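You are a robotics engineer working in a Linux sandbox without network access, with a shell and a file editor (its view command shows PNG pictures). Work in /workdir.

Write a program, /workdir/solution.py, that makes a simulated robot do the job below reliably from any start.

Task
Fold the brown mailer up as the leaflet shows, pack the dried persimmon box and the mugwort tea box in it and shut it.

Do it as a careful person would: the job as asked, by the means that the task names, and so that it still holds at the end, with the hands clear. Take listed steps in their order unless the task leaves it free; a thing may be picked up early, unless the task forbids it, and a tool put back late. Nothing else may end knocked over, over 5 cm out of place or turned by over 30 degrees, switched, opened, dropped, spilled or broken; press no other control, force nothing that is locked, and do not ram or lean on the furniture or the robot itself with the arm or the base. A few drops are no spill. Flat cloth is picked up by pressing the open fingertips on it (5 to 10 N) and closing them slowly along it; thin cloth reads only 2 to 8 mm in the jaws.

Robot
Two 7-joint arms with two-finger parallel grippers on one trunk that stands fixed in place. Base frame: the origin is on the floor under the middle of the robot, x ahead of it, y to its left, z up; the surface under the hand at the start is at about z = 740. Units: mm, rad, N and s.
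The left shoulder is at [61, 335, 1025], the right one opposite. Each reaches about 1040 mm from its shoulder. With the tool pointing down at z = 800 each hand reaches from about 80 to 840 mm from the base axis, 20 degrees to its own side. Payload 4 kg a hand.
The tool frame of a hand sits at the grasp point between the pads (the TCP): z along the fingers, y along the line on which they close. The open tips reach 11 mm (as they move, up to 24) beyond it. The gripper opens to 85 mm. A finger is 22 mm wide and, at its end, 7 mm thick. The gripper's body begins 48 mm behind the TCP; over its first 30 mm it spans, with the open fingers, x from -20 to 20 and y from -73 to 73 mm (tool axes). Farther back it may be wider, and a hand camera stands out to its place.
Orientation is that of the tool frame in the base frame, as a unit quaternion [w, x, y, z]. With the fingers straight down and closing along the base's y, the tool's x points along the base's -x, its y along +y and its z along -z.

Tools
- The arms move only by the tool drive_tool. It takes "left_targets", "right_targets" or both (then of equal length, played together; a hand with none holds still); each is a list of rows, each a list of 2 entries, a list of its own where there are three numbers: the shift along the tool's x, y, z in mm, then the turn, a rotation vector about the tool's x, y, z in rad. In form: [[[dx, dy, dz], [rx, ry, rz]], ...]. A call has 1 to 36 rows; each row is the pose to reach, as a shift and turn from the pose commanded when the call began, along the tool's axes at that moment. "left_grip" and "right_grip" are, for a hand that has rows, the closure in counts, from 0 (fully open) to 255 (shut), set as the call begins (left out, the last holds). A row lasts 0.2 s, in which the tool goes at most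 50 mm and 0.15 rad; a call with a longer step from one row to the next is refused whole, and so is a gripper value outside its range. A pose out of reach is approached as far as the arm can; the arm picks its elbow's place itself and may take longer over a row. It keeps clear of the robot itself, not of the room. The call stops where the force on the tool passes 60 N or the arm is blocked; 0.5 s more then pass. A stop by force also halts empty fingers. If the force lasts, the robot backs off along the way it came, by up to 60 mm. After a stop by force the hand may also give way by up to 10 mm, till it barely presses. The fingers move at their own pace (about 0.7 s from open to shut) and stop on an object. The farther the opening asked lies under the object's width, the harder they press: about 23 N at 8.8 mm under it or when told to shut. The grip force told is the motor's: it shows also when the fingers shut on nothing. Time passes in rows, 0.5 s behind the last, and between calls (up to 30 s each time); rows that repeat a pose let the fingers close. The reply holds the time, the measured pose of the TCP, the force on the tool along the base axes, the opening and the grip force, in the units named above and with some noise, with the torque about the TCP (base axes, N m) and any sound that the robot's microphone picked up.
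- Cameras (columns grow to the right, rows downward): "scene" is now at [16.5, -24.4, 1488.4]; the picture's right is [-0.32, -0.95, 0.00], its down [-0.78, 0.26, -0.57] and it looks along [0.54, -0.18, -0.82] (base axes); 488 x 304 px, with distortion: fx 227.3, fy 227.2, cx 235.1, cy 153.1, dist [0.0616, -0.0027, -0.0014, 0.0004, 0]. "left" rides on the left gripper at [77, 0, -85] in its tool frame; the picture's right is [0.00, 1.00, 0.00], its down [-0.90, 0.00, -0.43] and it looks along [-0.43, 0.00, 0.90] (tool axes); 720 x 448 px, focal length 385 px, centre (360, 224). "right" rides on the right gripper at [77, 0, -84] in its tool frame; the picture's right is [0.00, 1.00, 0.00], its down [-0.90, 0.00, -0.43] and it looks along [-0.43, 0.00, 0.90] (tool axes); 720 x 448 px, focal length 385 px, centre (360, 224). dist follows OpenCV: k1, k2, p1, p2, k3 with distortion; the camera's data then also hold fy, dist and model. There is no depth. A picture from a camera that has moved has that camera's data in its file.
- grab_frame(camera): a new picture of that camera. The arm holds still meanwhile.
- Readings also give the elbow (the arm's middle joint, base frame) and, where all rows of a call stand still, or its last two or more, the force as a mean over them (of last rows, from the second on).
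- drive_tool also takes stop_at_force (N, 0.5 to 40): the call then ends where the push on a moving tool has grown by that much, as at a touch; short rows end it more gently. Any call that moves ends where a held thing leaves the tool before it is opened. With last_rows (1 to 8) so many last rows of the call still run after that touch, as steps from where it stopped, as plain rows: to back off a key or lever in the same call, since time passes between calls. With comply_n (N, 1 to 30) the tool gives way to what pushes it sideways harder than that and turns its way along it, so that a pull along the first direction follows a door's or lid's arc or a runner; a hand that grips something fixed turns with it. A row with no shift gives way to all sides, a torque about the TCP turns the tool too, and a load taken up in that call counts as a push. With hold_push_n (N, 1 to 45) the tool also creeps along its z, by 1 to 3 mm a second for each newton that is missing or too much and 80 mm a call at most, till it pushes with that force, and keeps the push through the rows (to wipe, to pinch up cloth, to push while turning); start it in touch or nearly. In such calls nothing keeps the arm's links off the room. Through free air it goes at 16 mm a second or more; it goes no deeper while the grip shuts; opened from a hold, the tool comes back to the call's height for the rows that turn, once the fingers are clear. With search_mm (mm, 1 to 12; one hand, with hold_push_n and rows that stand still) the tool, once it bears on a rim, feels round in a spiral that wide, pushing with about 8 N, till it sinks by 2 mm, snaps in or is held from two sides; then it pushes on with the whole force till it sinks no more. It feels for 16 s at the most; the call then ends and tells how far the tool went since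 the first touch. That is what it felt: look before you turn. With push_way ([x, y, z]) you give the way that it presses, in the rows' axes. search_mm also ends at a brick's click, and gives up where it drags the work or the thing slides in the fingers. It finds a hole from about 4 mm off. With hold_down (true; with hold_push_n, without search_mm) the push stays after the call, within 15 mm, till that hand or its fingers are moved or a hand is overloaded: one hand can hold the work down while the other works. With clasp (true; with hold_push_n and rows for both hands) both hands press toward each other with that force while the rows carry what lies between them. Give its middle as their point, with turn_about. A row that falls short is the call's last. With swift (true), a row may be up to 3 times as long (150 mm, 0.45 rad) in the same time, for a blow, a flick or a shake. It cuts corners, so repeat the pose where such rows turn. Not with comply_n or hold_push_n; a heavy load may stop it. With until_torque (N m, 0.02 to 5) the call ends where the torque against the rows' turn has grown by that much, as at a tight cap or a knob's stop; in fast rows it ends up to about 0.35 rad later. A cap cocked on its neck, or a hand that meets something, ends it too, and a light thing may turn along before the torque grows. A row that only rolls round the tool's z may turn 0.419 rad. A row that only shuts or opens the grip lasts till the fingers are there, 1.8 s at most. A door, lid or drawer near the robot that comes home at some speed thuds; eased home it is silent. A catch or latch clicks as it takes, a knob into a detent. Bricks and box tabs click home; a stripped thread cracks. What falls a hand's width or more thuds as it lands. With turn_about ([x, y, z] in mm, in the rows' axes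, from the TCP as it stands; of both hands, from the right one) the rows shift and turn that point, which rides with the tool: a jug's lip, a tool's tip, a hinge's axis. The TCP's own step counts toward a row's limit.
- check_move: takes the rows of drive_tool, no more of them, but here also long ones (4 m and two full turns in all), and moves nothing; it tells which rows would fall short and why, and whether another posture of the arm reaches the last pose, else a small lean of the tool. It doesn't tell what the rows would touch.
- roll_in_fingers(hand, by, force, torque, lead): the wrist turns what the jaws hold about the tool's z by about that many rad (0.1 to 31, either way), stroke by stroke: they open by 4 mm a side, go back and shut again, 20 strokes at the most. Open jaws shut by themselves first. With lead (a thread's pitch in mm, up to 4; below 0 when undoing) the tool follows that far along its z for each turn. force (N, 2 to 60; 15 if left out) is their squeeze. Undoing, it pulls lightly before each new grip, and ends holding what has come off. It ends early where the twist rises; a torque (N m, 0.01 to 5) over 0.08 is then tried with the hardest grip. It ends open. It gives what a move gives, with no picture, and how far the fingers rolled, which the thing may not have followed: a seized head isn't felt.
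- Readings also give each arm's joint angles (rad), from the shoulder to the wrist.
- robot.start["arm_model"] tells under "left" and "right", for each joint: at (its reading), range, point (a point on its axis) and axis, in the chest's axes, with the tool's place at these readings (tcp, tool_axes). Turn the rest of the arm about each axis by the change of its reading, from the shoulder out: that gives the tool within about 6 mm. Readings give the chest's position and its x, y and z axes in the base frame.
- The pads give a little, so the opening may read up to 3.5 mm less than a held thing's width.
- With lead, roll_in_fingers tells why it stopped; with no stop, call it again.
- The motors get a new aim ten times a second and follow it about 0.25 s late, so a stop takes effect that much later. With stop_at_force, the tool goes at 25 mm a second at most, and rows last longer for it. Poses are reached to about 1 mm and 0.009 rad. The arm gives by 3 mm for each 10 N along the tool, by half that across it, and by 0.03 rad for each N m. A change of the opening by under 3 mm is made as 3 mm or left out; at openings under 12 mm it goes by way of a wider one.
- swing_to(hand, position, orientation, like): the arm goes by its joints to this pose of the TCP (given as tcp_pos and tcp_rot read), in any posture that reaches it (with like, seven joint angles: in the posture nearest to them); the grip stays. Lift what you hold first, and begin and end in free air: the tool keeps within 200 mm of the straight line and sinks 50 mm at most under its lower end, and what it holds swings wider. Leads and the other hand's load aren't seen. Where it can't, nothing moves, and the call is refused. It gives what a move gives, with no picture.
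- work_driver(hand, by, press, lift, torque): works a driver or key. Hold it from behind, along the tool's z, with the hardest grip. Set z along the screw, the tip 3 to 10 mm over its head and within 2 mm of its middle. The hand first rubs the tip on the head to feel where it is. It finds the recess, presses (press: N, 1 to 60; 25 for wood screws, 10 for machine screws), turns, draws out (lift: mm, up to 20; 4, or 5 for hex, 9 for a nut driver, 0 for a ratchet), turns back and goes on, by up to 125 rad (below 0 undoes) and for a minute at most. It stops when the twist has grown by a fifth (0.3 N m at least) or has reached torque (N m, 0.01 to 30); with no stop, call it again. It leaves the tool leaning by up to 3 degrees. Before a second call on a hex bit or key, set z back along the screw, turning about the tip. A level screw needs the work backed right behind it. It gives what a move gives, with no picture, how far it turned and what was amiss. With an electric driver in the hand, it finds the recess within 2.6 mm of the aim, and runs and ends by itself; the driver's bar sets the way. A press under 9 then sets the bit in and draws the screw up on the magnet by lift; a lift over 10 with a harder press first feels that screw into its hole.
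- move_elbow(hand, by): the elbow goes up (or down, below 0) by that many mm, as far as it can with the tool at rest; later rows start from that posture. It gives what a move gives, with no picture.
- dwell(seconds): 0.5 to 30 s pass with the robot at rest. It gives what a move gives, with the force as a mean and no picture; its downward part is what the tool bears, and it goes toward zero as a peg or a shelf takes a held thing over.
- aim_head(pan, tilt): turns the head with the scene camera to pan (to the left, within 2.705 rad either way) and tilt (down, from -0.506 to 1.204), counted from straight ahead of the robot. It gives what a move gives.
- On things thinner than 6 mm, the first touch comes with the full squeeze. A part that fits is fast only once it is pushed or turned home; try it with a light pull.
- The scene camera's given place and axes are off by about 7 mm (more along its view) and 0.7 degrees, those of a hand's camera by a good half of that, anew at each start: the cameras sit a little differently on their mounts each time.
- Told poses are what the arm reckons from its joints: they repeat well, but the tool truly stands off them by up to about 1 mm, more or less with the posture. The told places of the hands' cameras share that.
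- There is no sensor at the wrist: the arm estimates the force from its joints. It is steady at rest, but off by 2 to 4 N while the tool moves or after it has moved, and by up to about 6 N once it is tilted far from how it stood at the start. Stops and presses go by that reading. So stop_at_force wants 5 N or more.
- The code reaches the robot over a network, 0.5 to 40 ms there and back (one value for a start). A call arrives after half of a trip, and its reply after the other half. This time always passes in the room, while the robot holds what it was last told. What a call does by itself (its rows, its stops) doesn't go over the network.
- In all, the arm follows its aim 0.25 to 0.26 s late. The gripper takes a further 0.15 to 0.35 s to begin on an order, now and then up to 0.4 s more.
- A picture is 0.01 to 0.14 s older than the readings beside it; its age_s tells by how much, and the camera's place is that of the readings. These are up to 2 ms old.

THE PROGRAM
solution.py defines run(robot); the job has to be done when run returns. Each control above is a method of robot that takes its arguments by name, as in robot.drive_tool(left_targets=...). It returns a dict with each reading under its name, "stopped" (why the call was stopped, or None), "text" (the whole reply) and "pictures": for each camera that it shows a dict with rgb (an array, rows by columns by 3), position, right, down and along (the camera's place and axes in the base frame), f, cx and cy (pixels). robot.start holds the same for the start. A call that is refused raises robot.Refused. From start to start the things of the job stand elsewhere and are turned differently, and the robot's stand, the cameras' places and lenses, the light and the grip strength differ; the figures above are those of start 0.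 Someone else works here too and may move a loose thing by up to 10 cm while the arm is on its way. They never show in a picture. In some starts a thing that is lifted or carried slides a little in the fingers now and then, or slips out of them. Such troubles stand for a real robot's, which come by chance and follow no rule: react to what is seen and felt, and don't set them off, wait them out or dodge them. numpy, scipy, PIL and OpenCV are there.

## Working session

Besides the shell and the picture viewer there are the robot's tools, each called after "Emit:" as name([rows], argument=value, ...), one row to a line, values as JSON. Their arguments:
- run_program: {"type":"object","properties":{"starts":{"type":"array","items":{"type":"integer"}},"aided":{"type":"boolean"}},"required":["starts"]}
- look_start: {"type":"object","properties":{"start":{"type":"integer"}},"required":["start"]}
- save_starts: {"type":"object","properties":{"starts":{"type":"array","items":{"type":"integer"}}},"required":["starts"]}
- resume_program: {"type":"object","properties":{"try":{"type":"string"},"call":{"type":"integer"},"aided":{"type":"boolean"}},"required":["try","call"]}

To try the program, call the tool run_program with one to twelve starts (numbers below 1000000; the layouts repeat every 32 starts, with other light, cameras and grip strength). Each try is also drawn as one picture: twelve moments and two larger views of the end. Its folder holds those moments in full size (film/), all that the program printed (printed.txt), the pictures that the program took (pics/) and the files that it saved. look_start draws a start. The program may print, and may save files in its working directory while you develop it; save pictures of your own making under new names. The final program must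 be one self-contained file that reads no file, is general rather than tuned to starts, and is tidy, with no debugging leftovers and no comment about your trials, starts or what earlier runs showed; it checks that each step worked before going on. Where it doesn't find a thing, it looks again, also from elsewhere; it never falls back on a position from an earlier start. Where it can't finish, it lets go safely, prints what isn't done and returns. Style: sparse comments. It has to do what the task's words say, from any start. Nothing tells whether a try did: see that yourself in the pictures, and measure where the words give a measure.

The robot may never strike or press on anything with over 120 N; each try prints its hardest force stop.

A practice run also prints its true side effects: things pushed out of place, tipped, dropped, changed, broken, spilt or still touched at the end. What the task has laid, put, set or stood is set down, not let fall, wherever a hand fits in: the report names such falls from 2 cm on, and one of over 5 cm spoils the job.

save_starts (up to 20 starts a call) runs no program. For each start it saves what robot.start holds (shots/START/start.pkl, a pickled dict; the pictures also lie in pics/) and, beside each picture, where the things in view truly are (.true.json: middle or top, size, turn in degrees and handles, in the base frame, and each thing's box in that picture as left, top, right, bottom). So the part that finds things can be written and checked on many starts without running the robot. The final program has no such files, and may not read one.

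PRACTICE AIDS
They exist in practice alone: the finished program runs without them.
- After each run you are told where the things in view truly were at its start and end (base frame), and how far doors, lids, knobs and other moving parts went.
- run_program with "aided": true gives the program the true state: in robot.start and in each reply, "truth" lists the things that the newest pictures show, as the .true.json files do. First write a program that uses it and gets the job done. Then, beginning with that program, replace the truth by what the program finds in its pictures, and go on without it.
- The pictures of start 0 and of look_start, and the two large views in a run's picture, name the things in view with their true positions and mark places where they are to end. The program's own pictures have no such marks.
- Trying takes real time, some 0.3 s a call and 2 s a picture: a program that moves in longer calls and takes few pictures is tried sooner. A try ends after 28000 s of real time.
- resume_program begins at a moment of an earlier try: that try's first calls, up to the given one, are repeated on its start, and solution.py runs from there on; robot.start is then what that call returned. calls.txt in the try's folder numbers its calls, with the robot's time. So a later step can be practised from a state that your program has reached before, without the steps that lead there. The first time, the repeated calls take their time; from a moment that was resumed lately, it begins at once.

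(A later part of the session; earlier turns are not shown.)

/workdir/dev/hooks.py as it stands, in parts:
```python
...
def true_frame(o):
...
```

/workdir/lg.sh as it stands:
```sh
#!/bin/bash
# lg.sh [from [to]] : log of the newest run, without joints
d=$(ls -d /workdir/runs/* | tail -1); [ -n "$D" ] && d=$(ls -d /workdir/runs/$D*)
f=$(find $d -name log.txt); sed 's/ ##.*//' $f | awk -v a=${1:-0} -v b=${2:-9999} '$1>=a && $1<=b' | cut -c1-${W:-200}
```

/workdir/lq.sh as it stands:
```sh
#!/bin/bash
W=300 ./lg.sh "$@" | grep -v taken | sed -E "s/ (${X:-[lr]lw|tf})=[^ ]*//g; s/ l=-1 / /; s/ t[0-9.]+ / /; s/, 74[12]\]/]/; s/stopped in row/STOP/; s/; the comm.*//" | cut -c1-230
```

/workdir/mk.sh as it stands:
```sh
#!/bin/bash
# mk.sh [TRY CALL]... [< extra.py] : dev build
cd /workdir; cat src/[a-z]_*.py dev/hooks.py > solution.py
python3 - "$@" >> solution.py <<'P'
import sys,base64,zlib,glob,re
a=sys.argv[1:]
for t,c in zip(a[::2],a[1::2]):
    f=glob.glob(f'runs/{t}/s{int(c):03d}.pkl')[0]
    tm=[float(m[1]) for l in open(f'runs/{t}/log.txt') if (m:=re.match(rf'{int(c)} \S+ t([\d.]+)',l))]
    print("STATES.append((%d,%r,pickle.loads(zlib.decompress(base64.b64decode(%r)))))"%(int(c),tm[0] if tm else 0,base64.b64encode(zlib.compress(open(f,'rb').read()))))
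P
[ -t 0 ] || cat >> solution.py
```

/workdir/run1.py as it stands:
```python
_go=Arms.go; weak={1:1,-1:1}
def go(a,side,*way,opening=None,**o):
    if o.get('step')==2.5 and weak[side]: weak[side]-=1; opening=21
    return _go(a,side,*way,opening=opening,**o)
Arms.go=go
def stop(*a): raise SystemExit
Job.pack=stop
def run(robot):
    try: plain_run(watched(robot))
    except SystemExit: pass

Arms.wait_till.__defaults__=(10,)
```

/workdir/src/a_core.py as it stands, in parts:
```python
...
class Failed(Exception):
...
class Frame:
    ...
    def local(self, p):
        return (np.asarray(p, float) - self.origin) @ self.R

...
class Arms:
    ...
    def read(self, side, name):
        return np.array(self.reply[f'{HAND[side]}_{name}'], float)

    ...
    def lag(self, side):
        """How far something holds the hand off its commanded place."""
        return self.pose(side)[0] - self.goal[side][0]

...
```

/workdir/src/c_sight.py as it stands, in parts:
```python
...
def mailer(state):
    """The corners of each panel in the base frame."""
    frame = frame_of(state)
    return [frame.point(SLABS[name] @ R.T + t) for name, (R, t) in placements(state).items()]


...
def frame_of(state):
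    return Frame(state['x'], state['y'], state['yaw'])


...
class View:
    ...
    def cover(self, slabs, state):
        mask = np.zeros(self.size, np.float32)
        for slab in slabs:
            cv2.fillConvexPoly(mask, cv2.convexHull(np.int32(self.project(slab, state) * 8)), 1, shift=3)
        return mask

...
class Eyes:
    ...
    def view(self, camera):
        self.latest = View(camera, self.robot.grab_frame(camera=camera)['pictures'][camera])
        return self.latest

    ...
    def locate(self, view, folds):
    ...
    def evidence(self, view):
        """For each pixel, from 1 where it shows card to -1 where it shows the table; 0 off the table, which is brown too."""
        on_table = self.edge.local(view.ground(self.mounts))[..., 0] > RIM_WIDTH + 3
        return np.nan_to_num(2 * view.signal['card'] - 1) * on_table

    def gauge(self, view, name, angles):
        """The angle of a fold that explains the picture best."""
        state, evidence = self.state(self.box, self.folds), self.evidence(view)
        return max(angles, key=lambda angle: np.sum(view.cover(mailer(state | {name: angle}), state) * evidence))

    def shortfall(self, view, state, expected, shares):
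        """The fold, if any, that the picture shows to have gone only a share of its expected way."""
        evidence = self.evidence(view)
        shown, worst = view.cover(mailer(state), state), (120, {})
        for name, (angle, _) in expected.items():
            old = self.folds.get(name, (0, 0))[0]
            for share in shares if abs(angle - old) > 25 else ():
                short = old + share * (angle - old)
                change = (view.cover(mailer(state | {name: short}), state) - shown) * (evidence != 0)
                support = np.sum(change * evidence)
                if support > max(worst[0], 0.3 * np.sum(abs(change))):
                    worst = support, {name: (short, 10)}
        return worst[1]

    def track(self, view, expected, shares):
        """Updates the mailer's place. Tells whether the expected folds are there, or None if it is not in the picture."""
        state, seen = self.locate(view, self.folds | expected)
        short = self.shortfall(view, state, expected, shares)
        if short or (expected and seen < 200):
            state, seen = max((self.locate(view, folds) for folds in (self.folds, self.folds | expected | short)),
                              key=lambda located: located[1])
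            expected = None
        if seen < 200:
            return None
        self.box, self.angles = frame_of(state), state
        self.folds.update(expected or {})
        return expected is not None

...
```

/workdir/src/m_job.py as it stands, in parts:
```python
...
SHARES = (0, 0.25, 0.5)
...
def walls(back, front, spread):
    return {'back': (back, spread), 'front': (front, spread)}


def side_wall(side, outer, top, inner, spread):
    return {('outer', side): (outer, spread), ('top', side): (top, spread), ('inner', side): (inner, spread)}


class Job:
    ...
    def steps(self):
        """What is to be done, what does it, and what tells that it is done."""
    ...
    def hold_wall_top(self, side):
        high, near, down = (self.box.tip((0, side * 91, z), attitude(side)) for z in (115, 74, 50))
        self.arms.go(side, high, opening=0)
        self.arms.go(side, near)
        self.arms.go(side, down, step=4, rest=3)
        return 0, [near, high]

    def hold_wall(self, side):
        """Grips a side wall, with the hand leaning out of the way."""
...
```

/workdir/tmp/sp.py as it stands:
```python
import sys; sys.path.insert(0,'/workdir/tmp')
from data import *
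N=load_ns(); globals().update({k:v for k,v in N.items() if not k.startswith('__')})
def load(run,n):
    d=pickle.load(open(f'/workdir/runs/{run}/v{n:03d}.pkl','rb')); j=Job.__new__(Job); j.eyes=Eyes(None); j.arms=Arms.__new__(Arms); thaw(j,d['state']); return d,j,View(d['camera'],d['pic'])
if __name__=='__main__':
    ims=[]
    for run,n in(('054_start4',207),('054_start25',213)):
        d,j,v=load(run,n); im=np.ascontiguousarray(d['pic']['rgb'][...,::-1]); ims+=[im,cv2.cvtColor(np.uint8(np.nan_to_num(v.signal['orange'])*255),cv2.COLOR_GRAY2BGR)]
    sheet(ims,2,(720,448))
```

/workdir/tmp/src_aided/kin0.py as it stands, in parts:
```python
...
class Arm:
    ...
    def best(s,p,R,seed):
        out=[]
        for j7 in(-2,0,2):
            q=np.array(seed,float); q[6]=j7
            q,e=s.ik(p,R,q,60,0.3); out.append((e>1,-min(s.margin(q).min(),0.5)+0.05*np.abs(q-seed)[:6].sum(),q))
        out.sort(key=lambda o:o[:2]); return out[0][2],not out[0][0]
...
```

```bash
cd /workdir; cat > tmp/reg.py <<'E'
import sys,os,time; sys.path.insert(0,'/workdir/tmp')
from sp import *
np.set_printoptions(precision=1,suppress=True,linewidth=170)
def cases(run):
    j=Job.__new__(Job); S=list(j.steps()); step=None
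    for l in open(f'/workdir/runs/{run}/log.txt'):
        w=l.split()
        if w[1:3]==['>>','STEP']: step=int(w[3])
        if w[1:3]==['>>','track']:
            E,sh={},()
            if '=' in l:
                c=S[step][2]; side=1 if step<9 else -1
                if step in(8,11): E,sh=walls(89,89,2)|side_wall(side,89.6,93,87,1),SHARES
                elif step in(6,9) and 'o=' not in l: E={('top',side):(2,2),('inner',side):(16,10)}
                else: _,E,sh=c.args
            yield int(w[0]),step,E,sh,l.split('>>')[1].strip()
def err(d,st):
    try: F=true_frame(d)
    except Exception: return np.full(3,np.nan)
    return np.array([*F.local(frame_of(st).origin)[:2],st['yaw']-F.yaw])
if __name__=='__main__':
  for run in sys.argv[1:]:
    for n,step,E,sh,line in cases(run):
        if not E: continue
        d,j,v=load(run,n); e=j.eyes; ev=e.evidence(v); out=[]
        for f in (e.folds|E,e.folds):
            st,seen=e.locate(v,f); out.append((np.sum(v.cover(mailer(st),st)*ev),seen,err(d,st)))
        print(run,n,step,line[:11],'diff %6.0f'%(out[0][0]-out[1][0]),out[0][1],out[1][1],out[0][2],out[1][2],flush=True)
E
(python3 tmp/reg.py 062_start45 061_start45 056_start41 056_start34 054_start1 > tmp/r1.txt &  python3 tmp/reg.py 056_start5 056_start43 056_start45 056_start46 056_start39 > tmp/r2.txt; wait); cat tmp/r1.txt tmp/r2.txt | sort -k3,3n -k7,7n | awk '{c[$3]++; if(c[$3]<=4 || $5!="True") print}' | cut -c1-130
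```

```text
056_start46 53 2 track True  diff  11698 745 530 [ 0.1  0.4 -0.1] [ 0.1  0.5 -0.1]
056_start39 47 2 track True  diff  13834 730 505 [-1.1 -0.8  0.1] [-1.2 -0.7  0.1]
056_start43 41 2 track True  diff  14285 735 510 [-0.8 -0.6  0.1] [-0.9 -0.5  0.1]
056_start45 53 2 track True  diff  14458 710 500 [0.5 0.5 0.2] [0.4 0.5 0.2]
056_start34 54 3 track True  diff    417 705 635 [-0.7 -0.3 -0.1] [-0.6 -0.4 -0.1]
056_start45 66 3 track True  diff    465 675 595 [-0.1  0.8  0.1] [-0.1  0.8  0.1]
056_start41 68 3 track True  diff    482 665 580 [-0.5  0.2 -0. ] [-0.4  0.2 -0. ]
056_start43 54 3 track True  diff    502 720 655 [-0.9 -1.3  0.3] [-0.9 -1.3  0.2]
056_start41 82 4 track True  diff   3794 835 450 [-0.7  0.6 -0. ] [-0.7  0.8 -0.1]
056_start43 68 4 track True  diff   3841 885 585 [-0.8 -1.1  0.2] [-0.8 -1.1  0.2]
056_start34 68 4 track True  diff   3939 875 605 [-0.6 -0.8 -0.2] [-0.6 -0.7 -0.2]
056_start46 80 4 track True  diff   4035 845 575 [0.8 0.  0.1] [0.8 0.1 0. ]
056_start43 90 5 track True  diff   3016 635 360 [-0.7 -1.5  0. ] [-0.7 -1.7  0.1]
056_start39 96 5 track True  diff   3113 590 355 [ 0.1 -0.6  0.1] [-0.2 -0.8 -0. ]
056_start45 102 5 track True  diff   3128 585 365 [0.1 1.4 0. ] [-0.2  1.1 -0. ]
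056_start41 104 5 track True  diff   3208 555 340 [-0.   0.2  0.1] [-0.1  0.   0.1]
054_start1 102 6 track True  diff    939 685 505 [0.1 2.4 0.1] [0.  2.5 0.1]
056_start46 108 6 track True  diff   1110 675 475 [0.7 0.7 0.2] [0.6 0.9 0.2]
056_start5 102 6 track True  diff   1161 640 445 [0.6 1.7 0.1] [0.5 1.9 0. ]
056_start39 102 6 track True  diff   1207 645 450 [0.2 0.3 0.2] [0.3 0.3 0.3]
056_start34 122 7 track True  diff    255 760 800 [ 0.1  1.2 -0.2] [-1.6  0.5  0.3]
054_start1 128 7 track True  diff    514 755 810 [ 0.7  1.8 -0. ] [0.5 1.7 0.1]
056_start45 134 7 track True  diff    551 705 685 [0.3 1.5 0. ] [0.1 1.3 0.1]
056_start41 136 7 track True  diff   4514 745 435 [0.4 0.7 0. ] [ 2.5  1.3 -0.6]
061_start45 205 8 track False diff -20318 380 765 [ 0.3  0.6 -0.1] [ 0.9  0.6 -0.3]
061_start45 203 8 track False diff -15688 255 820 [ 3.6  0.4 -1.3] [ 2.1  1.1 -0.8]
061_start45 165 8 track False diff -13901 340 650 [-0.7 25.7  0.3] [ 0.3  0.7 -0.1]
062_start45 160 8 track False diff -13868 305 630 [-0.1 25.3  0.1] [ 0.5  0.7 -0.1]
061_start45 243 8 track False diff  -5619 430 640 [  0.2 -10.8  -0.3] [ 0.2  0.3 -0.2]
056_start41 167 9 track False diff -12436 650 965 [ 0.8 -0.1  0. ] [ 0.6 -0.1  0. ]
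056_start41 178 9 track False diff      0 1035 1035 [ 0.5 -0.3 -0.3] [ 0.5 -0.3 -0.3]
056_start41 189 9 track True  diff      0 985 985 [ 0.1 -0.2 -0.4] [ 0.1 -0.2 -0.4]
056_start43 147 9 track True  diff    857 1010 820 [-0.  -1.7 -0.1] [ 0.1 -1.6 -0.2]
056_start43 161 10 track True  diff    496 815 815 [ 0.1 -1.6 -0.4] [-0.6 -1.3 -0.5]
056_start41 203 10 track True  diff    502 790 805 [ 0.7 -0.1 -0. ] [ 0.7 -0.1  0. ]
054_start1 167 10 track True  diff    560 830 840 [1.  0.6 0. ] [ 0.7  0.7 -0. ]
062_start45 208 10 track True  diff    628 735 615 [ 1.3  0.  -0.2] [ 1.2  0.2 -0.3]
056_start39 230 11 track None  diff  -9759 40 75 [ 124.3   39.  -138.8] [ 123.7  -29.2 -136.4]
056_start39 245 11 track None  diff  -6110 55 55 [  96.8  -32.4 -130. ] [  95.8  -32.  -130. ]
056_start39 242 11 track None  diff  -6069 60 45 [  96.9  -32.3 -130. ] [  95.8  -31.9 -130. ]
056_start39 221 11 track None  diff  -5780 45 75 [ 178.9  -17.2 -112.4] [ 192.2   27.1 -131.3]
056_start39 194 11 track False diff  -3845 310 420 [ 0.4 24.5  0.2] [ 1.  24.6  0.2]
056_start39 224 11 track None  diff  -2832 50 30 [ 133.7    2.9 -106.5] [ 143.     7.3 -109.6]
056_start39 239 11 track None  diff  -1134 75 70 [ 130.6  -25.6 -145. ] [ 123.7  -29.3 -136.4]
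056_start39 227 11 track None  diff     -2 30 50 [ 124.2   38.9 -138.9] [ 124.3   39.  -138.8]
056_start39 248 11 track None  diff   1247 65 30 [  96.9  -32.4 -130. ] [ 124.3   38.4 -139. ]
056_start39 205 11 track None  diff   1983 185 30 [336.2  79.9 -90.8] [335.9  74.4 -89.1]
056_start34 237 14 track True  diff   7077 695 190 [-2.  -1.7  0.1] [-11.9 -10.5   7.2]
056_start5 239 14 track True  diff  10240 885 660 [1.1 0.6 0.1] [ 1.3  0.6 -0.1]
056_start45 256 14 track True  diff  10497 695 385 [ 0.6 -0.1  0.4] [-0.1 -0.5  0.8]
054_start1 256 14 track True  diff  12219 1015 685 [0.8 1.4 0.3] [1.2 1.4 0.1]
056_start46 257 15 track True  diff   2405 1035 925 [ 0.3  0.2 -0. ] [0.1 0.2 0. ]
056_start41 286 15 track True  diff   2755 915 785 [-0.2  0.3  0.1] [-0.3  0.3  0. ]
056_start5 249 15 track True  diff   2923 895 755 [1.1 0.7 0.2] [1.1 0.7 0.2]
056_start43 243 15 track True  diff   3123 1070 910 [-0.6 -0.7  0.1] [-0.7 -0.7  0.1]
056_start34 262 16 track False diff  -5935 490 545 [ 2.  -0.4  0.1] [ 2.1 -0.1  0.2]
056_start34 275 16 track False diff  -5401 590 685 [ 2.3 -0.5  0.2] [ 2.2 -0.4  0.2]
056_start34 288 16 track False diff  -4983 570 690 [ 1.6 -0.3  0.4] [ 1.6 -0.1  0.4]
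056_start45 309 16 track False diff  -3802 275 285 [-16.   15.8   0. ] [-16.3  15.8   0. ]
056_start45 295 16 track False diff  -1186 335 335 [-11.9  16.2   0.5] [-12.2  16.1   0.5]
056_start45 282 16 track False diff    172 385 395 [-11.2  18.2  -0. ] [-11.6  18.2   0. ]
056_start43 277 17 track False diff   3460 575 335 [-0.6 -1.7  0.1] [ 0.2 -1.7  0.5]
056_start41 323 17 track True  diff  11930 1040 870 [-0.1 -0.6 -0. ] [ 0.3 -0.6  0.1]
054_start1 302 17 track True  diff  12266 1080 885 [0.2 0.4 0.1] [0.5 0.4 0.1]
056_start43 302 17 track True  diff  12520 1105 745 [-0.4 -1.4 -0.1] [ 0.2 -1.4  0.1]
```

```bash
cd /workdir; python3 - <<'P'
s=open('src/c_sight.py').read()
a=s.index("    def gauge("); b=s.index("    def shortfall(")
s=s[:a]+'''    def support(self, view, state):
        return np.sum(view.cover(mailer(state), state) * self.evidence(view))

    def gauge(self, view, name, angles):
        """The angle of a fold that explains the picture best."""
        state = self.state(self.box, self.folds)
        return max(angles, key=lambda angle: self.support(view, state | {name: angle}))

'''+s[b:]
a=s.index("        short = self.shortfall(view, state, expected, shares)"); b=s.index("        if seen < 200:\n            return None")
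s=s[:a]+'''        if expected:
            short, unchanged = self.shortfall(view, state, expected, shares), self.locate(view, self.folds)
            if short or seen < 200 or self.support(view, unchanged[0]) > self.support(view, state) + 1000:
                partly = self.locate(view, self.folds | expected | short)
                state, seen = max(unchanged, partly, key=lambda located: self.support(view, located[0]))
                expected = None
'''+s[b:]
open('src/c_sight.py','w').write(s)
s=open('src/m_job.py').read()
s=s.replace('''        self.arms.go(side, down, step=4, rest=3)
''','''        self.arms.go(side, down, step=4, rest=3)
        if self.arms.lag(side)[2] < 8:
            raise Failed('the fingers missed the top of the wall')
''')
open('src/m_job.py','w').write(s)
P
cat > tmp/reg2.py <<'E'
from reg import *
for run in sys.argv[1:]:
    for n,step,E,sh,line in cases(run):
        if not E or (step not in (8,11,17,16) and 'True' in line): continue
        d,j,v=load(run,n); e=j.eyes; t=time.time(); r=e.track(v,E,sh)
        print(run,n,step,line[:30],'->',r,err(d,e.state(e.box)),round(time.time()-t,1),flush=True)
E
cd tmp; (python3 reg2.py 062_start45 056_start41 056_start43 > r1.txt & python3 reg2.py 061_start45 056_start5 054_start3 > r2.txt; wait); cat r1.txt r2.txt; cd ..; sed -i 's/weak={1:1,-1:1}/weak={1:0,-1:1}/; s/Job.pack=stop/Job.fold_tuck=stop/' run1.py; ./mk.sh 056_start45 134 < run1.py
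```

```text
062_start45 160 8 track False err[0.5, 0.7, -0.1 -> False [ 0.5  0.7 -0.1] 4.7
062_start45 188 8 track True err[1.0, 0.5, -0.4] -> True [ 1.   0.5 -0.4] 3.7
062_start45 233 11 track True err[-0.1, -23.7, 0. -> False [0.6 0.6 0.4] 4.5
062_start45 264 11 track True err[0.2, 0.7, 0.3]  -> True [0.2 0.7 0.3] 4.4
062_start45 266 11 track True err[1.0, 2.5, 0.5]  -> True [1.  2.5 0.5] 3.3
062_start45 296 11 track True err[0.6, 1.3, 0.1]  -> True [0.6 1.3 0.1] 3.4
056_start41 155 8 track True err[1.0, -0.2, -0.2 -> True [ 1.  -0.2 -0.2] 3.3
056_start41 167 9 track False err[0.6, -0.1, 0.0 -> False [ 0.6 -0.1  0. ] 4.5
056_start41 178 9 track False err[0.5, -0.3, -0. -> True [ 0.5 -0.3 -0.3] 3.4
056_start41 222 11 track True err[0.4, 0.1, 0.3]  -> True [0.4 0.1 0.3] 3.3
056_start41 304 16 track True err[0.4, 0.1, -0.1] -> True [ 0.4  0.1 -0.1] 3.1
056_start41 323 17 track True err[-0.1, -0.6, -0. -> True [-0.1 -0.6 -0. ] 2.9
056_start43 141 8 track True err[0.2, -1.5, -0.4 -> True [ 0.2 -1.5 -0.4] 2.8
056_start43 179 11 track True err[0.1, -0.9, 0.4] -> True [ 0.1 -0.9  0.4] 2.8
056_start43 261 16 track True err[-0.3, -1.9, 0.0 -> True [-0.3 -1.9  0. ] 2.6
056_start43 277 17 track False err[-0.7, -1.7, -0 -> False [-0.7 -1.7 -0. ] 4.6
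056_start43 302 17 track True err[-0.4, -1.4, -0. -> True [-0.4 -1.4 -0.1] 2.9
061_start45 165 8 track False err[0.3, 0.7, -0.1 -> False [ 0.3  0.7 -0.1] 4.5
061_start45 203 8 track False err[2.1, 1.1, -0.8 -> False [ 2.1  1.1 -0.8] 6.4
061_start45 205 8 track False err[0.9, 0.6, -0.3 -> False [ 0.9  0.6 -0.3] 3.8
061_start45 243 8 track False err[0.2, 0.3, -0.2 -> False [ 0.  -5.3 -0.2] 4.2
056_start5 147 8 track True err[1.7, -0.1, -0.1 -> True [ 1.7 -0.1 -0.1] 3.6
056_start5 185 11 track True err[1.6, 0.8, 0.4]  -> True [1.6 0.8 0.4] 3.2
056_start5 267 16 track True err[1.0, 0.1, -0.1] -> True [ 1.   0.1 -0.1] 3.1
056_start5 286 17 track True err[0.8, 0.0, -0.1] -> True [ 0.8  0.  -0.1] 3.6
054_start3 147 8 track True err[0.7, -0.8, 0.2] -> True [ 0.7 -0.8  0.2] 3.6
054_start3 185 11 track True err[1.4, 0.6, -0.1] -> True [ 1.4  0.6 -0.1] 3.3
054_start3 280 16 track True err[0.4, 0.1, 0.1]  -> True [0.4 0.1 0.1] 2.6
054_start3 298 17 track True err[-0.0, -0.0, -0. -> True [-0.  -0.  -0.1] 2.7
```

Emit:
resume_program(try="056_start45", call=134, aided=true)

```text
start 45: the program ran to its end; ended at 744 s after 154 calls; force stops 0; side effects: none; picture: runs/063_start45/film.png
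truly, at the start (base frame, mm): brown mailer middle [582.0, -52.0, 741.0], turned -91.0 degrees; dried persimmon box middle [680.0, 295.0, 750.0], turned -90.0 degrees; brown mailer inside top [586.0, -52.0, 743.0], turned -91.0 degrees; mugwort tea box middle [677.0, -338.0, 749.0], turned -88.0 degrees; brown mailer right inner wall middle [578.0, -252.0, 741.0], turned to 0.0 degrees (shut 90.0, open 0.0); brown mailer right wall top middle [579.0, -217.0, 741.0], turned to 0.0 degrees (shut 90.0, open 0.0); brown mailer right front ear middle [490.0, -172.0, 741.0], turned to -0.0 degrees (shut 90.0, open 0.0); brown mailer right outer wall middle [579.0, -182.0, 741.0], turned to -0.0 degrees (shut 90.0, open 0.0); brown mailer right back ear middle [669.0, -175.0, 741.0], turned to 0.0 degrees (shut 90.0, open 0.0); brown mailer left front ear middle [495.0, 70.0, 741.0], turned to -0.0 degrees (shut 90.0, open 0.0); brown mailer front wall middle [491.0, -51.0, 741.0], turned to 0.0 degrees (shut 90.0, open 0.0); brown mailer left wall top middle [585.0, 112.0, 741.0], turned to 0.0 degrees (shut 90.0, open 0.0); brown mailer left inner wall middle [585.0, 147.0, 741.0], turned to 0.0 degrees (shut 90.0, open 0.0); brown mailer left outer wall middle [584.0, 78.0, 741.0], turned to -0.0 degrees (shut 90.0, open 0.0); brown mailer right lid wing middle [760.0, -166.0, 741.0], turned to 0.0 degrees (shut 90.0, open 0.0); brown mailer back wall middle [672.0, -54.0, 741.0], turned to -0.0 degrees (shut 90.0, open 0.0)
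truly, at the end (base frame, mm): brown mailer middle [526.0, 81.0, 741.0], turned -89.0 degrees; dried persimmon box middle [680.0, 295.0, 750.0], turned -90.0 degrees; brown mailer inside top [530.0, 81.0, 743.0], turned -89.0 degrees; mugwort tea box middle [677.0, -338.0, 749.0], turned -88.0 degrees; brown mailer left lid wing middle [587.0, 193.0, 863.0], turned to 0.1 degrees (shut 90.0, open 0.0); brown mailer right lid wing middle [590.0, -28.0, 863.0], turned to 2.3 degrees (shut 90.0, open 0.0); brown mailer left wall top middle [524.0, 177.0, 804.0], turned to 94.0 degrees (shut 90.0, open 0.0); brown mailer right wall top middle [528.0, -54.0, 795.0], turned to 58.5 degrees (shut 90.0, open 0.0); brown mailer tuck flap middle [592.0, 82.0, 947.0], turned to 0.0 degrees (shut 90.0, open 0.0); brown mailer left outer wall middle [524.0, 180.0, 773.0], turned to 89.6 degrees (shut 90.0, open 0.0); brown mailer right inner wall middle [528.0, -25.0, 810.0], turned to 45.1 degrees (shut 90.0, open 0.0); brown mailer left inner wall middle [525.0, 173.0, 773.0], turned to 85.3 degrees (shut 90.0, open 0.0); brown mailer right outer wall middle [528.0, -36.0, 767.0], turned to 52.1 degrees (shut 90.0, open 0.0); brown mailer lid middle [589.0, 82.0, 862.0], turned to -0.5 degrees (shut 90.0, open 0.0); brown mailer right back ear middle [561.0, -14.0, 772.0], turned to 88.8 degrees (shut 90.0, open 0.0); brown mailer right front ear middle [494.0, -15.0, 772.0], turned to 88.8 degrees (shut 90.0, open 0.0)
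truly, parts that move: brown mailer right inner wall turns from 90 (shut) to 0 (open) degrees: 0 at the start, 0 to 78.4 on the way, 45.1 at the end; brown mailer right wall top turns from 90 (shut) to 0 (open) degrees: 0 at the start, 0 to 99.2 on the way, 58.5 at the end; brown mailer right front ear turns from 90 (shut) to 0 (open) degrees: -0 at the start, -0 to 103.1 on the way, 88.8 at the end; brown mailer right outer wall turns from 90 (shut) to 0 (open) degrees: -0 at the start, -0.1 to 90.8 on the way, 52.1 at the end; brown mailer right back ear turns from 90 (shut) to 0 (open) degrees: 0 at the start, 0 to 103 on the way, 88.8 at the end; brown mailer left front ear turns from 90 (shut) to 0 (open) degrees: -0 at the start, -0 to 90.1 on the way, 89.5 at the end; brown mailer front wall turns from 90 (shut) to 0 (open) degrees: 0 at the start, 0 to 92.1 on the way, 88.4 at the end; brown mailer left wall top turns from 90 (shut) to 0 (open) degrees: 0 at the start, 0 to 97.6 on the way, 94 at the end
192 lock the right wall FAILED the tabs do not click home
200 lock the right wall NOT DONE
222 lock the right wall FAILED the tabs do not click home
230 lock the right wall NOT DONE
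252 lock the right wall FAILED the tabs do not click home
260 lock the right wall NOT DONE
282 lock the right wall FAILED the tabs do not click home
Gave up, since the tabs do not click home. Not done: lock the right wall; pack the dried persimmon box; pack the mugwort tea box; fold the tuck flap; fold the right wing; fold the left wing; shut the lid; press the lid home
```

```bash
cd /workdir; X='[lr]lw|tf|l|[lr][bf]e|[bf]w' ./lq.sh 145 300 | grep -E 'click|>>' | cut -c1-140
```

```text
147 roll_side:981 L[0.8 94.8 7.0] F[-8 2 29] o9/20 liw=101 low=90 lwt=80 M[516, -5] 3 0 heard: click, click
155 >> track True err[0.9, 0.4, -0.4] ba=89 fr=88 Lt=93 Li=87 Lo=91
155 >> STEP 9 raise the right wall
161 >> track True err[0.8, 0.4, -0.3] Rt=2 Ri=16
167 >> track True err[0.5, -0.0, -0.3] Rt=3 Ri=18 Ro=39
167 >> STEP 10 crease the right wall
175 >> track True err[1.2, 0.2, -0.4] Rt=53 Ri=21 Ro=51
175 >> STEP 11 lock the right wall
192 >> FAILED the tabs do not click home
200 >> track False err[-0.2, 0.4, 0.0] ba=89 fr=88 Rt=93 Ri=87 Ro=53
200 >> NOT DONE
200 >> STEP 11 lock the right wall
205 >> track True err[1.1, -0.4, -0.6] 
222 >> FAILED the tabs do not click home
230 >> track False err[0.2, 0.4, 0.1] ba=89 fr=88 Rt=93 Ri=87 Ro=53
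230 >> NOT DONE
230 >> STEP 11 lock the right wall
235 >> track True err[0.9, -0.3, -0.2] 
252 >> FAILED the tabs do not click home
260 >> track False err[0.5, 0.8, 0.3] ba=90 fr=88 Rt=52 Ri=20 Ro=52
260 >> NOT DONE
260 >> STEP 11 lock the right wall
265 >> track True err[0.4, 0.2, -0.3] 
282 >> FAILED the tabs do not click home
```

```bash
cd /workdir; X='[lr]lw|tf|l|[lr][bf]e|l(iw|ow|wt)' ./lq.sh 201 223 | sed 's/ L\[-[23].*o0\/1[0-9] R/ R/' | cut -c1-140; X='[lr]lw|tf|l|[lr][bf]e|l(iw|ow|wt)' ./lq.sh 246 252 | sed 's/ L\[-[23].*o0\/1[0-9] R/ R/' | cut -c1-140; cat run1.py
```

```text
201 hold_wall_to:783 L[0.3 91.7 114.5] F[0 -1 1] o0/14 bw=88 fw=88 riw=45 M[519, 16] 3 0 
202 hold_wall_to:784 L[0.2 90.5 74.1] F[0 -3 2] o0/14 bw=88 fw=88 riw=45 M[519, 16] 3 0 
203 hold_wall_to:785 L[0.4 90.5 63.8] F[-6 2 27] o0/15 bw=88 fw=88 M[519, 16] 3 0 
204 look:669 R[-30.5 -204.8 195.1] F[2 -1 1] o0/17 bw=88 fw=88 rwt=58 M[519, 16] 3 0 
205 >> track True err[1.1, -0.4, -0.6] 
206 roll_side:971 R[-7.0 -181.8 82.1] F[0 -1 1] o50/0 riw=45 row=52 rwt=58 M[519, 16] 3 0 
207 roll_side:973 R[-0.6 -99.9 66.6] F[0 -2 4] o53/0 riw=45 row=75 rwt=58 M[519, 16] 3 0 
208 roll_side:975 R[0.5 -82.0 57.0] F[-4 -9 14] o56/7 riw=45 row=90 rwt=65 M[519, 16] 3 0 
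209 roll_side:977 R[2.5 -85.5 45.4] F[-1 -14 11] o65/9 riw=51 row=91 rwt=75 M[521, 18] 3 0 
210 roll_side:977 R[2.7 -86.2 34.1] F[0 -9 5] o75/7 riw=58 row=91 rwt=77 M[521, 18] 3 0 
211 roll_side:977 R[2.8 -88.0 23.6] F[0 -9 6] o75/4 riw=62 row=91 rwt=84 M[521, 18] 3 0 
212 roll_side:977 R[2.9 -88.7 20.1] F[0 -6 5] o74/3 bw=88 riw=62 row=90 rwt=86 M[521, 18] 3 0 
213 release:740 L[-1.8 91.8 73.7] F[1 -2 0] o0/15 riw=63 row=90 rwt=86 M[520, 22] 3 0 
214 release:741 L[-1.5 91.9 114.8] F[-1 -1 2] o0/15 bw=88 riw=63 row=90 rwt=87 M[520, 22] 3 0 
215 release:742 L[-29.5 205.3 194.8] F[0 -2 1] o0/15 bw=88 fw=88 riw=62 row=90 rwt=87 M[520, 22] 3 0 
216 roll_side:979 R[1.6 -92.8 19.7] F[-1 2 3] o71/2 bw=88 fw=88 riw=68 row=88 rwt=86 M[520, 18] 3 0 
217 roll_side:980 R[1.6 -92.8 19.7] F[-1 1 3] o71/2 bw=88 fw=88 riw=68 row=88 rwt=86 M[520, 18] 3 0 
218 roll_side:980 R[1.6 -92.8 19.7] F[-1 1 3] o71/2 bw=88 fw=88 riw=68 row=88 rwt=86 M[520, 18] 3 0 
219 roll_side:980 R[1.6 -92.9 19.6] F[-1 1 3] o70/2 bw=88 fw=88 riw=68 row=88 rwt=86 M[520, 18] 3 0 
220 roll_side:980 R[1.6 -92.9 19.6] F[-1 1 4] o70/2 bw=88 fw=88 riw=68 row=88 rwt=86 M[520, 18] 3 0 
221 roll_side:980 R[1.6 -93.0 19.6] F[-1 1 4] o70/2 bw=88 fw=88 riw=68 row=88 rwt=86 M[520, 18] 3 0 
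222 roll_side:985 R[0.2 -73.0 14.1] F[0 -1 0] o86/0 bw=88 fw=88 riw=46 row=60 rwt=63 M[520, 30] 2 0 
222 >> FAILED the tabs do not click home
223 clear:634 L[-40.1 221.6 229.6] F[1 0 1] o0/15 bw=88 fw=88 riw=46 row=59 rwt=64 M[520, 31] 2 0 
246 roll_side:979 R[1.1 -93.6 19.9] F[-1 1 4] o71/2 bw=88 fw=88 riw=67 row=88 rwt=86 M[522, 38] 2 0 
247 roll_side:980 R[1.1 -93.7 19.9] F[-1 1 4] o71/2 bw=88 fw=88 riw=67 row=88 rwt=86 M[522, 38] 2 0 
248 roll_side:980 R[1.1 -93.7 19.9] F[-1 1 4] o71/2 bw=88 fw=88 riw=68 row=88 rwt=86 M[522, 38] 2 0 
249 roll_side:980 R[1.1 -93.7 20.0] F[-1 1 4] o71/2 bw=88 fw=88 riw=68 row=88 rwt=86 M[522, 38] 2 0 
250 roll_side:980 R[1.1 -93.8 20.0] F[-1 1 4] o71/2 bw=88 fw=88 riw=68 row=88 rwt=86 M[522, 38] 2 0 
251 roll_side:980 R[1.1 -93.8 20.0] F[-1 1 4] o71/2 bw=88 fw=88 riw=68 row=88 rwt=86 M[522, 38] 2 0 
252 roll_side:985 R[0.1 -73.3 14.0] F[0 -1 3] o85/1 bw=88 fw=88 riw=46 row=60 rwt=64 M[524, 51] 2 0 
252 >> FAILED the tabs do not click home
_go=Arms.go; weak={1:0,-1:1}
def go(a,side,*way,opening=None,**o):
    if o.get('step')==2.5 and weak[side]: weak[side]-=1; opening=21
    return _go(a,side,*way,opening=opening,**o)
Arms.go=go
def stop(*a): raise SystemExit
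Job.fold_tuck=stop
def run(robot):
    try: plain_run(watched(robot))
    except SystemExit: pass

Arms.wait_till.__defaults__=(10,)
```

```bash
cd /workdir && ls && wc -l src/*.py dev/*.py && cat mk.sh && cat run1.py
```

```text
dev
lg.sh
lq.sh
mk.sh
pics
run1.py
run2.py
run3.py
run4.py
run5.py
runs
shots
solution.py
src
start0
tmp
  219 src/a_core.py
   66 src/b_model.py
  265 src/c_sight.py
   80 src/core0.py
   32 src/dev0.py
   31 src/kin0.py
  616 src/m_job.py
   97 dev/hooks.py
 1406 total
#!/bin/bash
# mk.sh [TRY CALL]... [< extra.py] : dev build
cd /workdir; cat src/[a-z]_*.py dev/hooks.py > solution.py
python3 - "$@" >> solution.py <<'P'
import sys,base64,zlib,glob,re
a=sys.argv[1:]
for t,c in zip(a[::2],a[1::2]):
    f=glob.glob(f'runs/{t}/s{int(c):03d}.pkl')[0]
    tm=[float(m[1]) for l in open(f'runs/{t}/log.txt') if (m:=re.match(rf'{int(c)} \S+ t([\d.]+)',l))]
    print("STATES.append((%d,%r,pickle.loads(zlib.decompress(base64.b64decode(%r)))))"%(int(c),tm[0] if tm else 0,base64.b64encode(zlib.compress(open(f,'rb').read()))))
P
[ -t 0 ] || cat >> solution.py
_go=Arms.go; weak={1:0,-1:1}
def go(a,side,*way,opening=None,**o):
    if o.get('step')==2.5 and weak[side]: weak[side]-=1; opening=21
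    return _go(a,side,*way,opening=opening,**o)
Arms.go=go
def stop(*a): raise SystemExit
Job.fold_tuck=stop
def run(robot):
    try: plain_run(watched(robot))
    except SystemExit: pass

Arms.wait_till.__defaults__=(10,)
```

```bash
cd /workdir && cat src/a_core.py src/b_model.py
```

```text
"""Folds a roll-end mailer from its flat blank, packs two small boxes in it and shuts it."""
import re
from collections import namedtuple
from contextlib import suppress
from functools import partial

import cv2
import numpy as np
from scipy.spatial.transform import Rotation

LEFT, RIGHT = 1, -1
HAND = {LEFT: 'left', RIGHT: 'right'}
TABLE_Z = 740.0
SHOULDER, REACH = np.array([61.0, 335.0]), 710.0
MOST_ROWS = 36


class Failed(Exception):
    pass


# ---------------------------------------------------------------- geometry

def vec(*a):
    return np.array(a, float)


def unit(v):
    return np.asarray(v, float) / np.linalg.norm(v)


def sin(deg):
    return np.sin(np.radians(deg))


def cos(deg):
    return np.cos(np.radians(deg))


def turn(x=0.0, y=0.0, z=0.0):
    """Rotation matrix of a rotation vector given in degrees."""
    return cv2.Rodrigues(np.radians(vec(x, y, z)))[0]


def rotvec(R):
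    return Rotation.from_matrix(R).as_rotvec()


DOWN = np.diag([-1.0, 1.0, -1.0])


def attitude(side, roll=0.0, tilt=0.0, lean=0.0):
    """Tool down with its camera toward the robot, rolled, then pointed inward by tilt and ahead by lean."""
    return turn(x=-side * tilt) @ turn(y=-lean) @ turn(z=side * roll) @ DOWN


def attitude_angles(side, R):
    """Inverse of attitude, with the roll in the range that the wrist can pass through."""
    x, y, z = Rotation.from_matrix(R @ DOWN).as_euler('XYZ', degrees=True)
    return vec((side * z + 50) % 360 - 50, -side * x, -y)


def tip_reach(opening):
    """How far the fingertips stand beyond the TCP."""
    return np.sqrt(57.5 ** 2 - (opening / 2 - 5.7) ** 2) - 33


def counts(opening):
    return int(np.clip(round(255 * (1 - opening / 85.2)), 0, 255))


class Frame:
    """A place on the table: x toward the lid, y to the left, z up from the table top."""

    def __init__(self, x, y, yaw):
        self.origin, self.yaw, self.R = vec(x, y, TABLE_Z), yaw, turn(z=yaw)

    def point(self, p):
        return self.origin + np.asarray(p, float) @ self.R.T

    def local(self, p):
        return (np.asarray(p, float) - self.origin) @ self.R

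    def pose(self, p, R, tool_point=(0, 0, 0)):
        """The TCP pose that brings a point of the tool to p."""
        return self.point(p - R @ np.asarray(tool_point, float)), self.R @ R

    def tip(self, p, R, opening=0.0):
        return self.pose(vec(*p), R, (0, 0, tip_reach(opening)))

    def low_tip(self, p, R):
        """Like tip for shut fingers, but the height is that of their lowest corner."""
        return self.tip(vec(*p) + [0, 0, 11 * abs(R[2, 0]) + 7.5 * abs(R[2, 1])], R)


# ---------------------------------------------------------------- motion

class Arms:
    """Drives both hands through absolute poses and keeps track of what was commanded."""

    def __init__(self, robot):
        self.robot, self.reply, self.clicks = robot, robot.start, 0
        self.error = {side: np.zeros(3) for side in HAND}
        self.goal = {side: self.pose(side) for side in HAND}

    def call(self, control, **arguments):
        try:
            self.reply = control(**arguments)
        except self.robot.Refused as refusal:
            raise Failed(f'a move was refused ({refusal})') from refusal
        self.clicks += self.reply['text'].count('click')

    def read(self, side, name):
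        return np.array(self.reply[f'{HAND[side]}_{name}'], float)

    def pose(self, side):
        w, x, y, z = self.read(side, 'tcp_rot')
        return self.read(side, 'tcp_pos') + self.error[side], Rotation.from_quat([x, y, z, w]).as_matrix()

    def correct(self, side, error):
        """Takes into account by how much the tool truly stands off its readings."""
        self.goal[side] = self.shifted(side, error - self.error[side])
        self.error[side] = error

    def lag(self, side):
        """How far something holds the hand off its commanded place."""
        return self.pose(side)[0] - self.goal[side][0]

    @staticmethod
    def between(side, a, b):
        (p0, R0), (p1, R1) = a, b
        change = rotvec(R0.T @ R1)
        if np.linalg.norm(change) < 0.7:
            return (lambda t: (p0 + t * (p1 - p0), R0 @ Rotation.from_rotvec(t * change).as_matrix()),
                    np.linalg.norm(change))
        a0, a1 = attitude_angles(side, R0), attitude_angles(side, R1)
        at = lambda t: (p0 + t * (p1 - p0), attitude(side, *(a0 + t * (a1 - a0))))
        steps = [np.linalg.norm(rotvec(at(t)[1].T @ at(t + 0.1)[1])) for t in np.arange(10) / 10]
        return at, 10 * max(steps)

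    def rows(self, ways, step):
        ways = {side: [self.goal[side], *way] for side, way in ways.items()}
        rows = {side: [] for side in ways}
        for i in range(1, max(map(len, ways.values()))):
            legs = {s: (w[min(i - 1, len(w) - 1)], w[min(i, len(w) - 1)]) for s, w in ways.items()}
            paths = {s: self.between(s, *leg) for s, leg in legs.items()}
            n = max(max(np.linalg.norm(b[0] - a[0]) / step, paths[s][1] / 0.14) for s, (a, b) in legs.items())
            n = max(1, int(np.ceil(n - 1e-6)))
            for side, (at, _) in paths.items():
                rows[side] += [at(k / n) for k in range(1, n + 1)]
        return rows

    def move(self, ways, step=45.0, opening=None, rest=0, touch=None, carrying=False):
        """Plays a list of poses for each hand, at most step mm a row; tells whether a touch of that force ended it."""
        rows = {side: r + r[-1:] * rest for side, r in self.rows(ways, step).items()}
        aims = {side: rows.get(side, [self.goal[side]]) for side in HAND}
        call = {f'{HAND[side]}_grip': counts(mm) for side, mm in (opening or {}).items()}
        if touch:
            call['stop_at_force'] = touch
        for side in rows:
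            p0, R0 = self.goal[side]
            call[f'{HAND[side]}_targets'] = [[((p - p0) @ R0).tolist(), rotvec(R0.T @ R).tolist()]
                                             for p, R in rows[side][:MOST_ROWS]]
        self.call(self.robot.drive_tool, **call)
        stopped, text = self.reply['stopped'], self.reply['text']
        short = 'out of reach' in text or 'short by' in text
        for side in HAND:
            self.goal[side] = self.pose(side) if stopped or (short and side in rows) else aims[side][:MOST_ROWS][-1]
        if stopped and 'left the tool' in stopped and not carrying:
            # Card that springs out from between the jaws ends a call too.
            done = int(re.search(r'row (\d+)', stopped)[1]) - 1
            return self.move({side: way[min(done, len(way) - 1):] for side, way in aims.items()}, step, touch=touch)
        if short or (stopped and not touch):
            raise Failed(f'a move was stopped ({stopped})' if stopped else 'a pose is out of reach')
        if not stopped and max(map(len, rows.values())) > MOST_ROWS:
            return self.move({side: way[MOST_ROWS:] for side, way in rows.items()}, step, touch=touch, carrying=carrying)
        return bool(stopped)

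    def swing(self, side, pose):
        """Goes to a pose by the joints, into the posture with the elbow up that the job is done in."""
        x, y, z, w = Rotation.from_matrix(pose[1]).as_quat()
        self.call(self.robot.swing_to, hand=HAND[side], position=(pose[0] - self.error[side]).tolist(),
                  orientation=[w, x, y, z], like=[0.0, 0.6, 0.0, 1.2, 0.0, 1.3, -1.5])
        self.goal[side] = self.pose(side) if self.reply['stopped'] else pose

    def wrist_flipped(self, side):
        return self.read(side, 'joint angles')[5] < 0

    def raise_elbow(self, side):
        self.call(self.robot.move_elbow, hand=HAND[side], by=100)

    def go(self, side, *way, opening=None, **options):
        return self.move({side: way}, opening=None if opening is None else {side: opening}, **options)

    def grip(self, side, opening):
        self.go(side, self.goal[side], opening=opening)

    def grips(self, side, least, most):
        return least < self.read(side, 'opening') < most

    def shifted(self, side, by):
        p, R = self.goal[side]
        return p + by, R

    def backed(self, side, mm):
        p, R = self.goal[side]
        return p - mm * R[:, 2], R

    def wait(self, seconds):
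        self.call(self.robot.dwell, seconds=seconds)

    def wait_till(self, done, seconds=20):
        """Card gives way slowly, so a push is kept up till it has worked."""
        for _ in range(seconds // 2):
            if done():
                break
            self.wait(2)
        return done()


# ---------------------------------------------------------------- the blank

CARD = 2.6
MID = CARD / 2
FLOOR_X, FLOOR_Y, EAR_Y, WING_Y = 59.0, 98.3, 95.0, 87.0
LID_X, TUCK_X, TOP_Y, INNER_Y, EDGE_Y = 122.4, 237.0, 161.3, 168.2, 228.8
RIM_WIDTH = 12.0

Item = namedtuple('Item', 'name colour length width height level')
PERSIMMONS = Item('dried persimmon box', 'orange', 120, 55, 20, CARD)
TEA = Item('mugwort tea box', 'green', 100, 50, 18, CARD + PERSIMMONS.height)


def oblong(x0, x1, y0, y1):
    return [(x0, y0), (x1, y0), (x1, y1), (x0, y1)]


def panels():
    """Name: parent, a point on its crease, the crease's axis and its outline, all as the blank lies flat."""
    out = {
        'floor': (None, None, None, oblong(-FLOOR_X, FLOOR_X, -FLOOR_Y, FLOOR_Y)),
        'front': ('floor', (-FLOOR_X, 0), (0, 1, 0), oblong(-121.5, -FLOOR_X, -EAR_Y, EAR_Y)),
        'back': ('floor', (FLOOR_X, 0), (0, -1, 0), oblong(FLOOR_X, LID_X, -EAR_Y, EAR_Y)),
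        'lid': ('back', (LID_X, 0), (0, -1, 0), oblong(LID_X, TUCK_X, -WING_Y, WING_Y)),
        'tuck': ('lid', (TUCK_X, 0), (0, -1, 0), [(TUCK_X, -82.5), (272, -82.5), (287, -76), (293, -61),
                                                  (293, 61), (287, 76), (272, 82.5), (TUCK_X, 82.5)]),
    }
    ear = [(61.5, EAR_Y), (119.6, EAR_Y), (117.6, 125), (103.7, 149.5), (66, 149.5), (61.5, 145)]
    wing = [(124.4, WING_Y), (229, WING_Y), (211.4, 140.5), (173, 140.5), (152.4, 127.4), (137.4, 114.5), (127.3, 100)]
    for s in HAND:
        for name, parent, y, outline in (
                ('front ear', 'front', EAR_Y, [(-x, y) for x, y in ear[::-1]]),
                ('back ear', 'back', EAR_Y, ear),
                ('wing', 'lid', WING_Y, wing),
                ('outer', 'floor', FLOOR_Y, oblong(-60.2, 60.2, FLOOR_Y, TOP_Y)),
                ('top', ('outer', s), TOP_Y, oblong(-56, 56, TOP_Y, INNER_Y)),
                ('inner', ('top', s), INNER_Y, [(-56, INNER_Y), (56, INNER_Y), (53, EDGE_Y), (-53, EDGE_Y)]),
                ('front tab', ('inner', s), EDGE_Y, oblong(-42, -20, EDGE_Y, EDGE_Y + CARD)),
                ('back tab', ('inner', s), EDGE_Y, oblong(20, 42, EDGE_Y, EDGE_Y + CARD))):
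            out[name, s] = (parent, (0, s * y), (s, 0, 0), [(a, s * b) for a, b in outline][::s])
    return out


def slab(outline, thickness):
    return np.array([(x, y, z) for z in (0.0, thickness) for x, y in outline])


PANELS = panels()
SLABS = {name: slab(panel[3], CARD) for name, panel in PANELS.items()}


def placements(angles):
    """For each panel, the rotation and shift that take it from the flat blank to where these fold angles put it."""
    out = {'floor': (np.eye(3), np.zeros(3))}
    for name, (parent, point, axis, _) in list(PANELS.items())[1:]:
        R0, t0 = out[parent]
        R, p = turn(*(vec(*axis) * angles.get(name, 0.0))), vec(*point, MID)
        out[name] = R0 @ R, R0 @ (p - R @ p) + t0
    return out


def carried(name, angles, p, R=np.eye(3)):
    """A point and an attitude that ride on a panel."""
    Rp, t = placements(angles)[name]
    return Rp @ vec(*p) + t, Rp @ R
```

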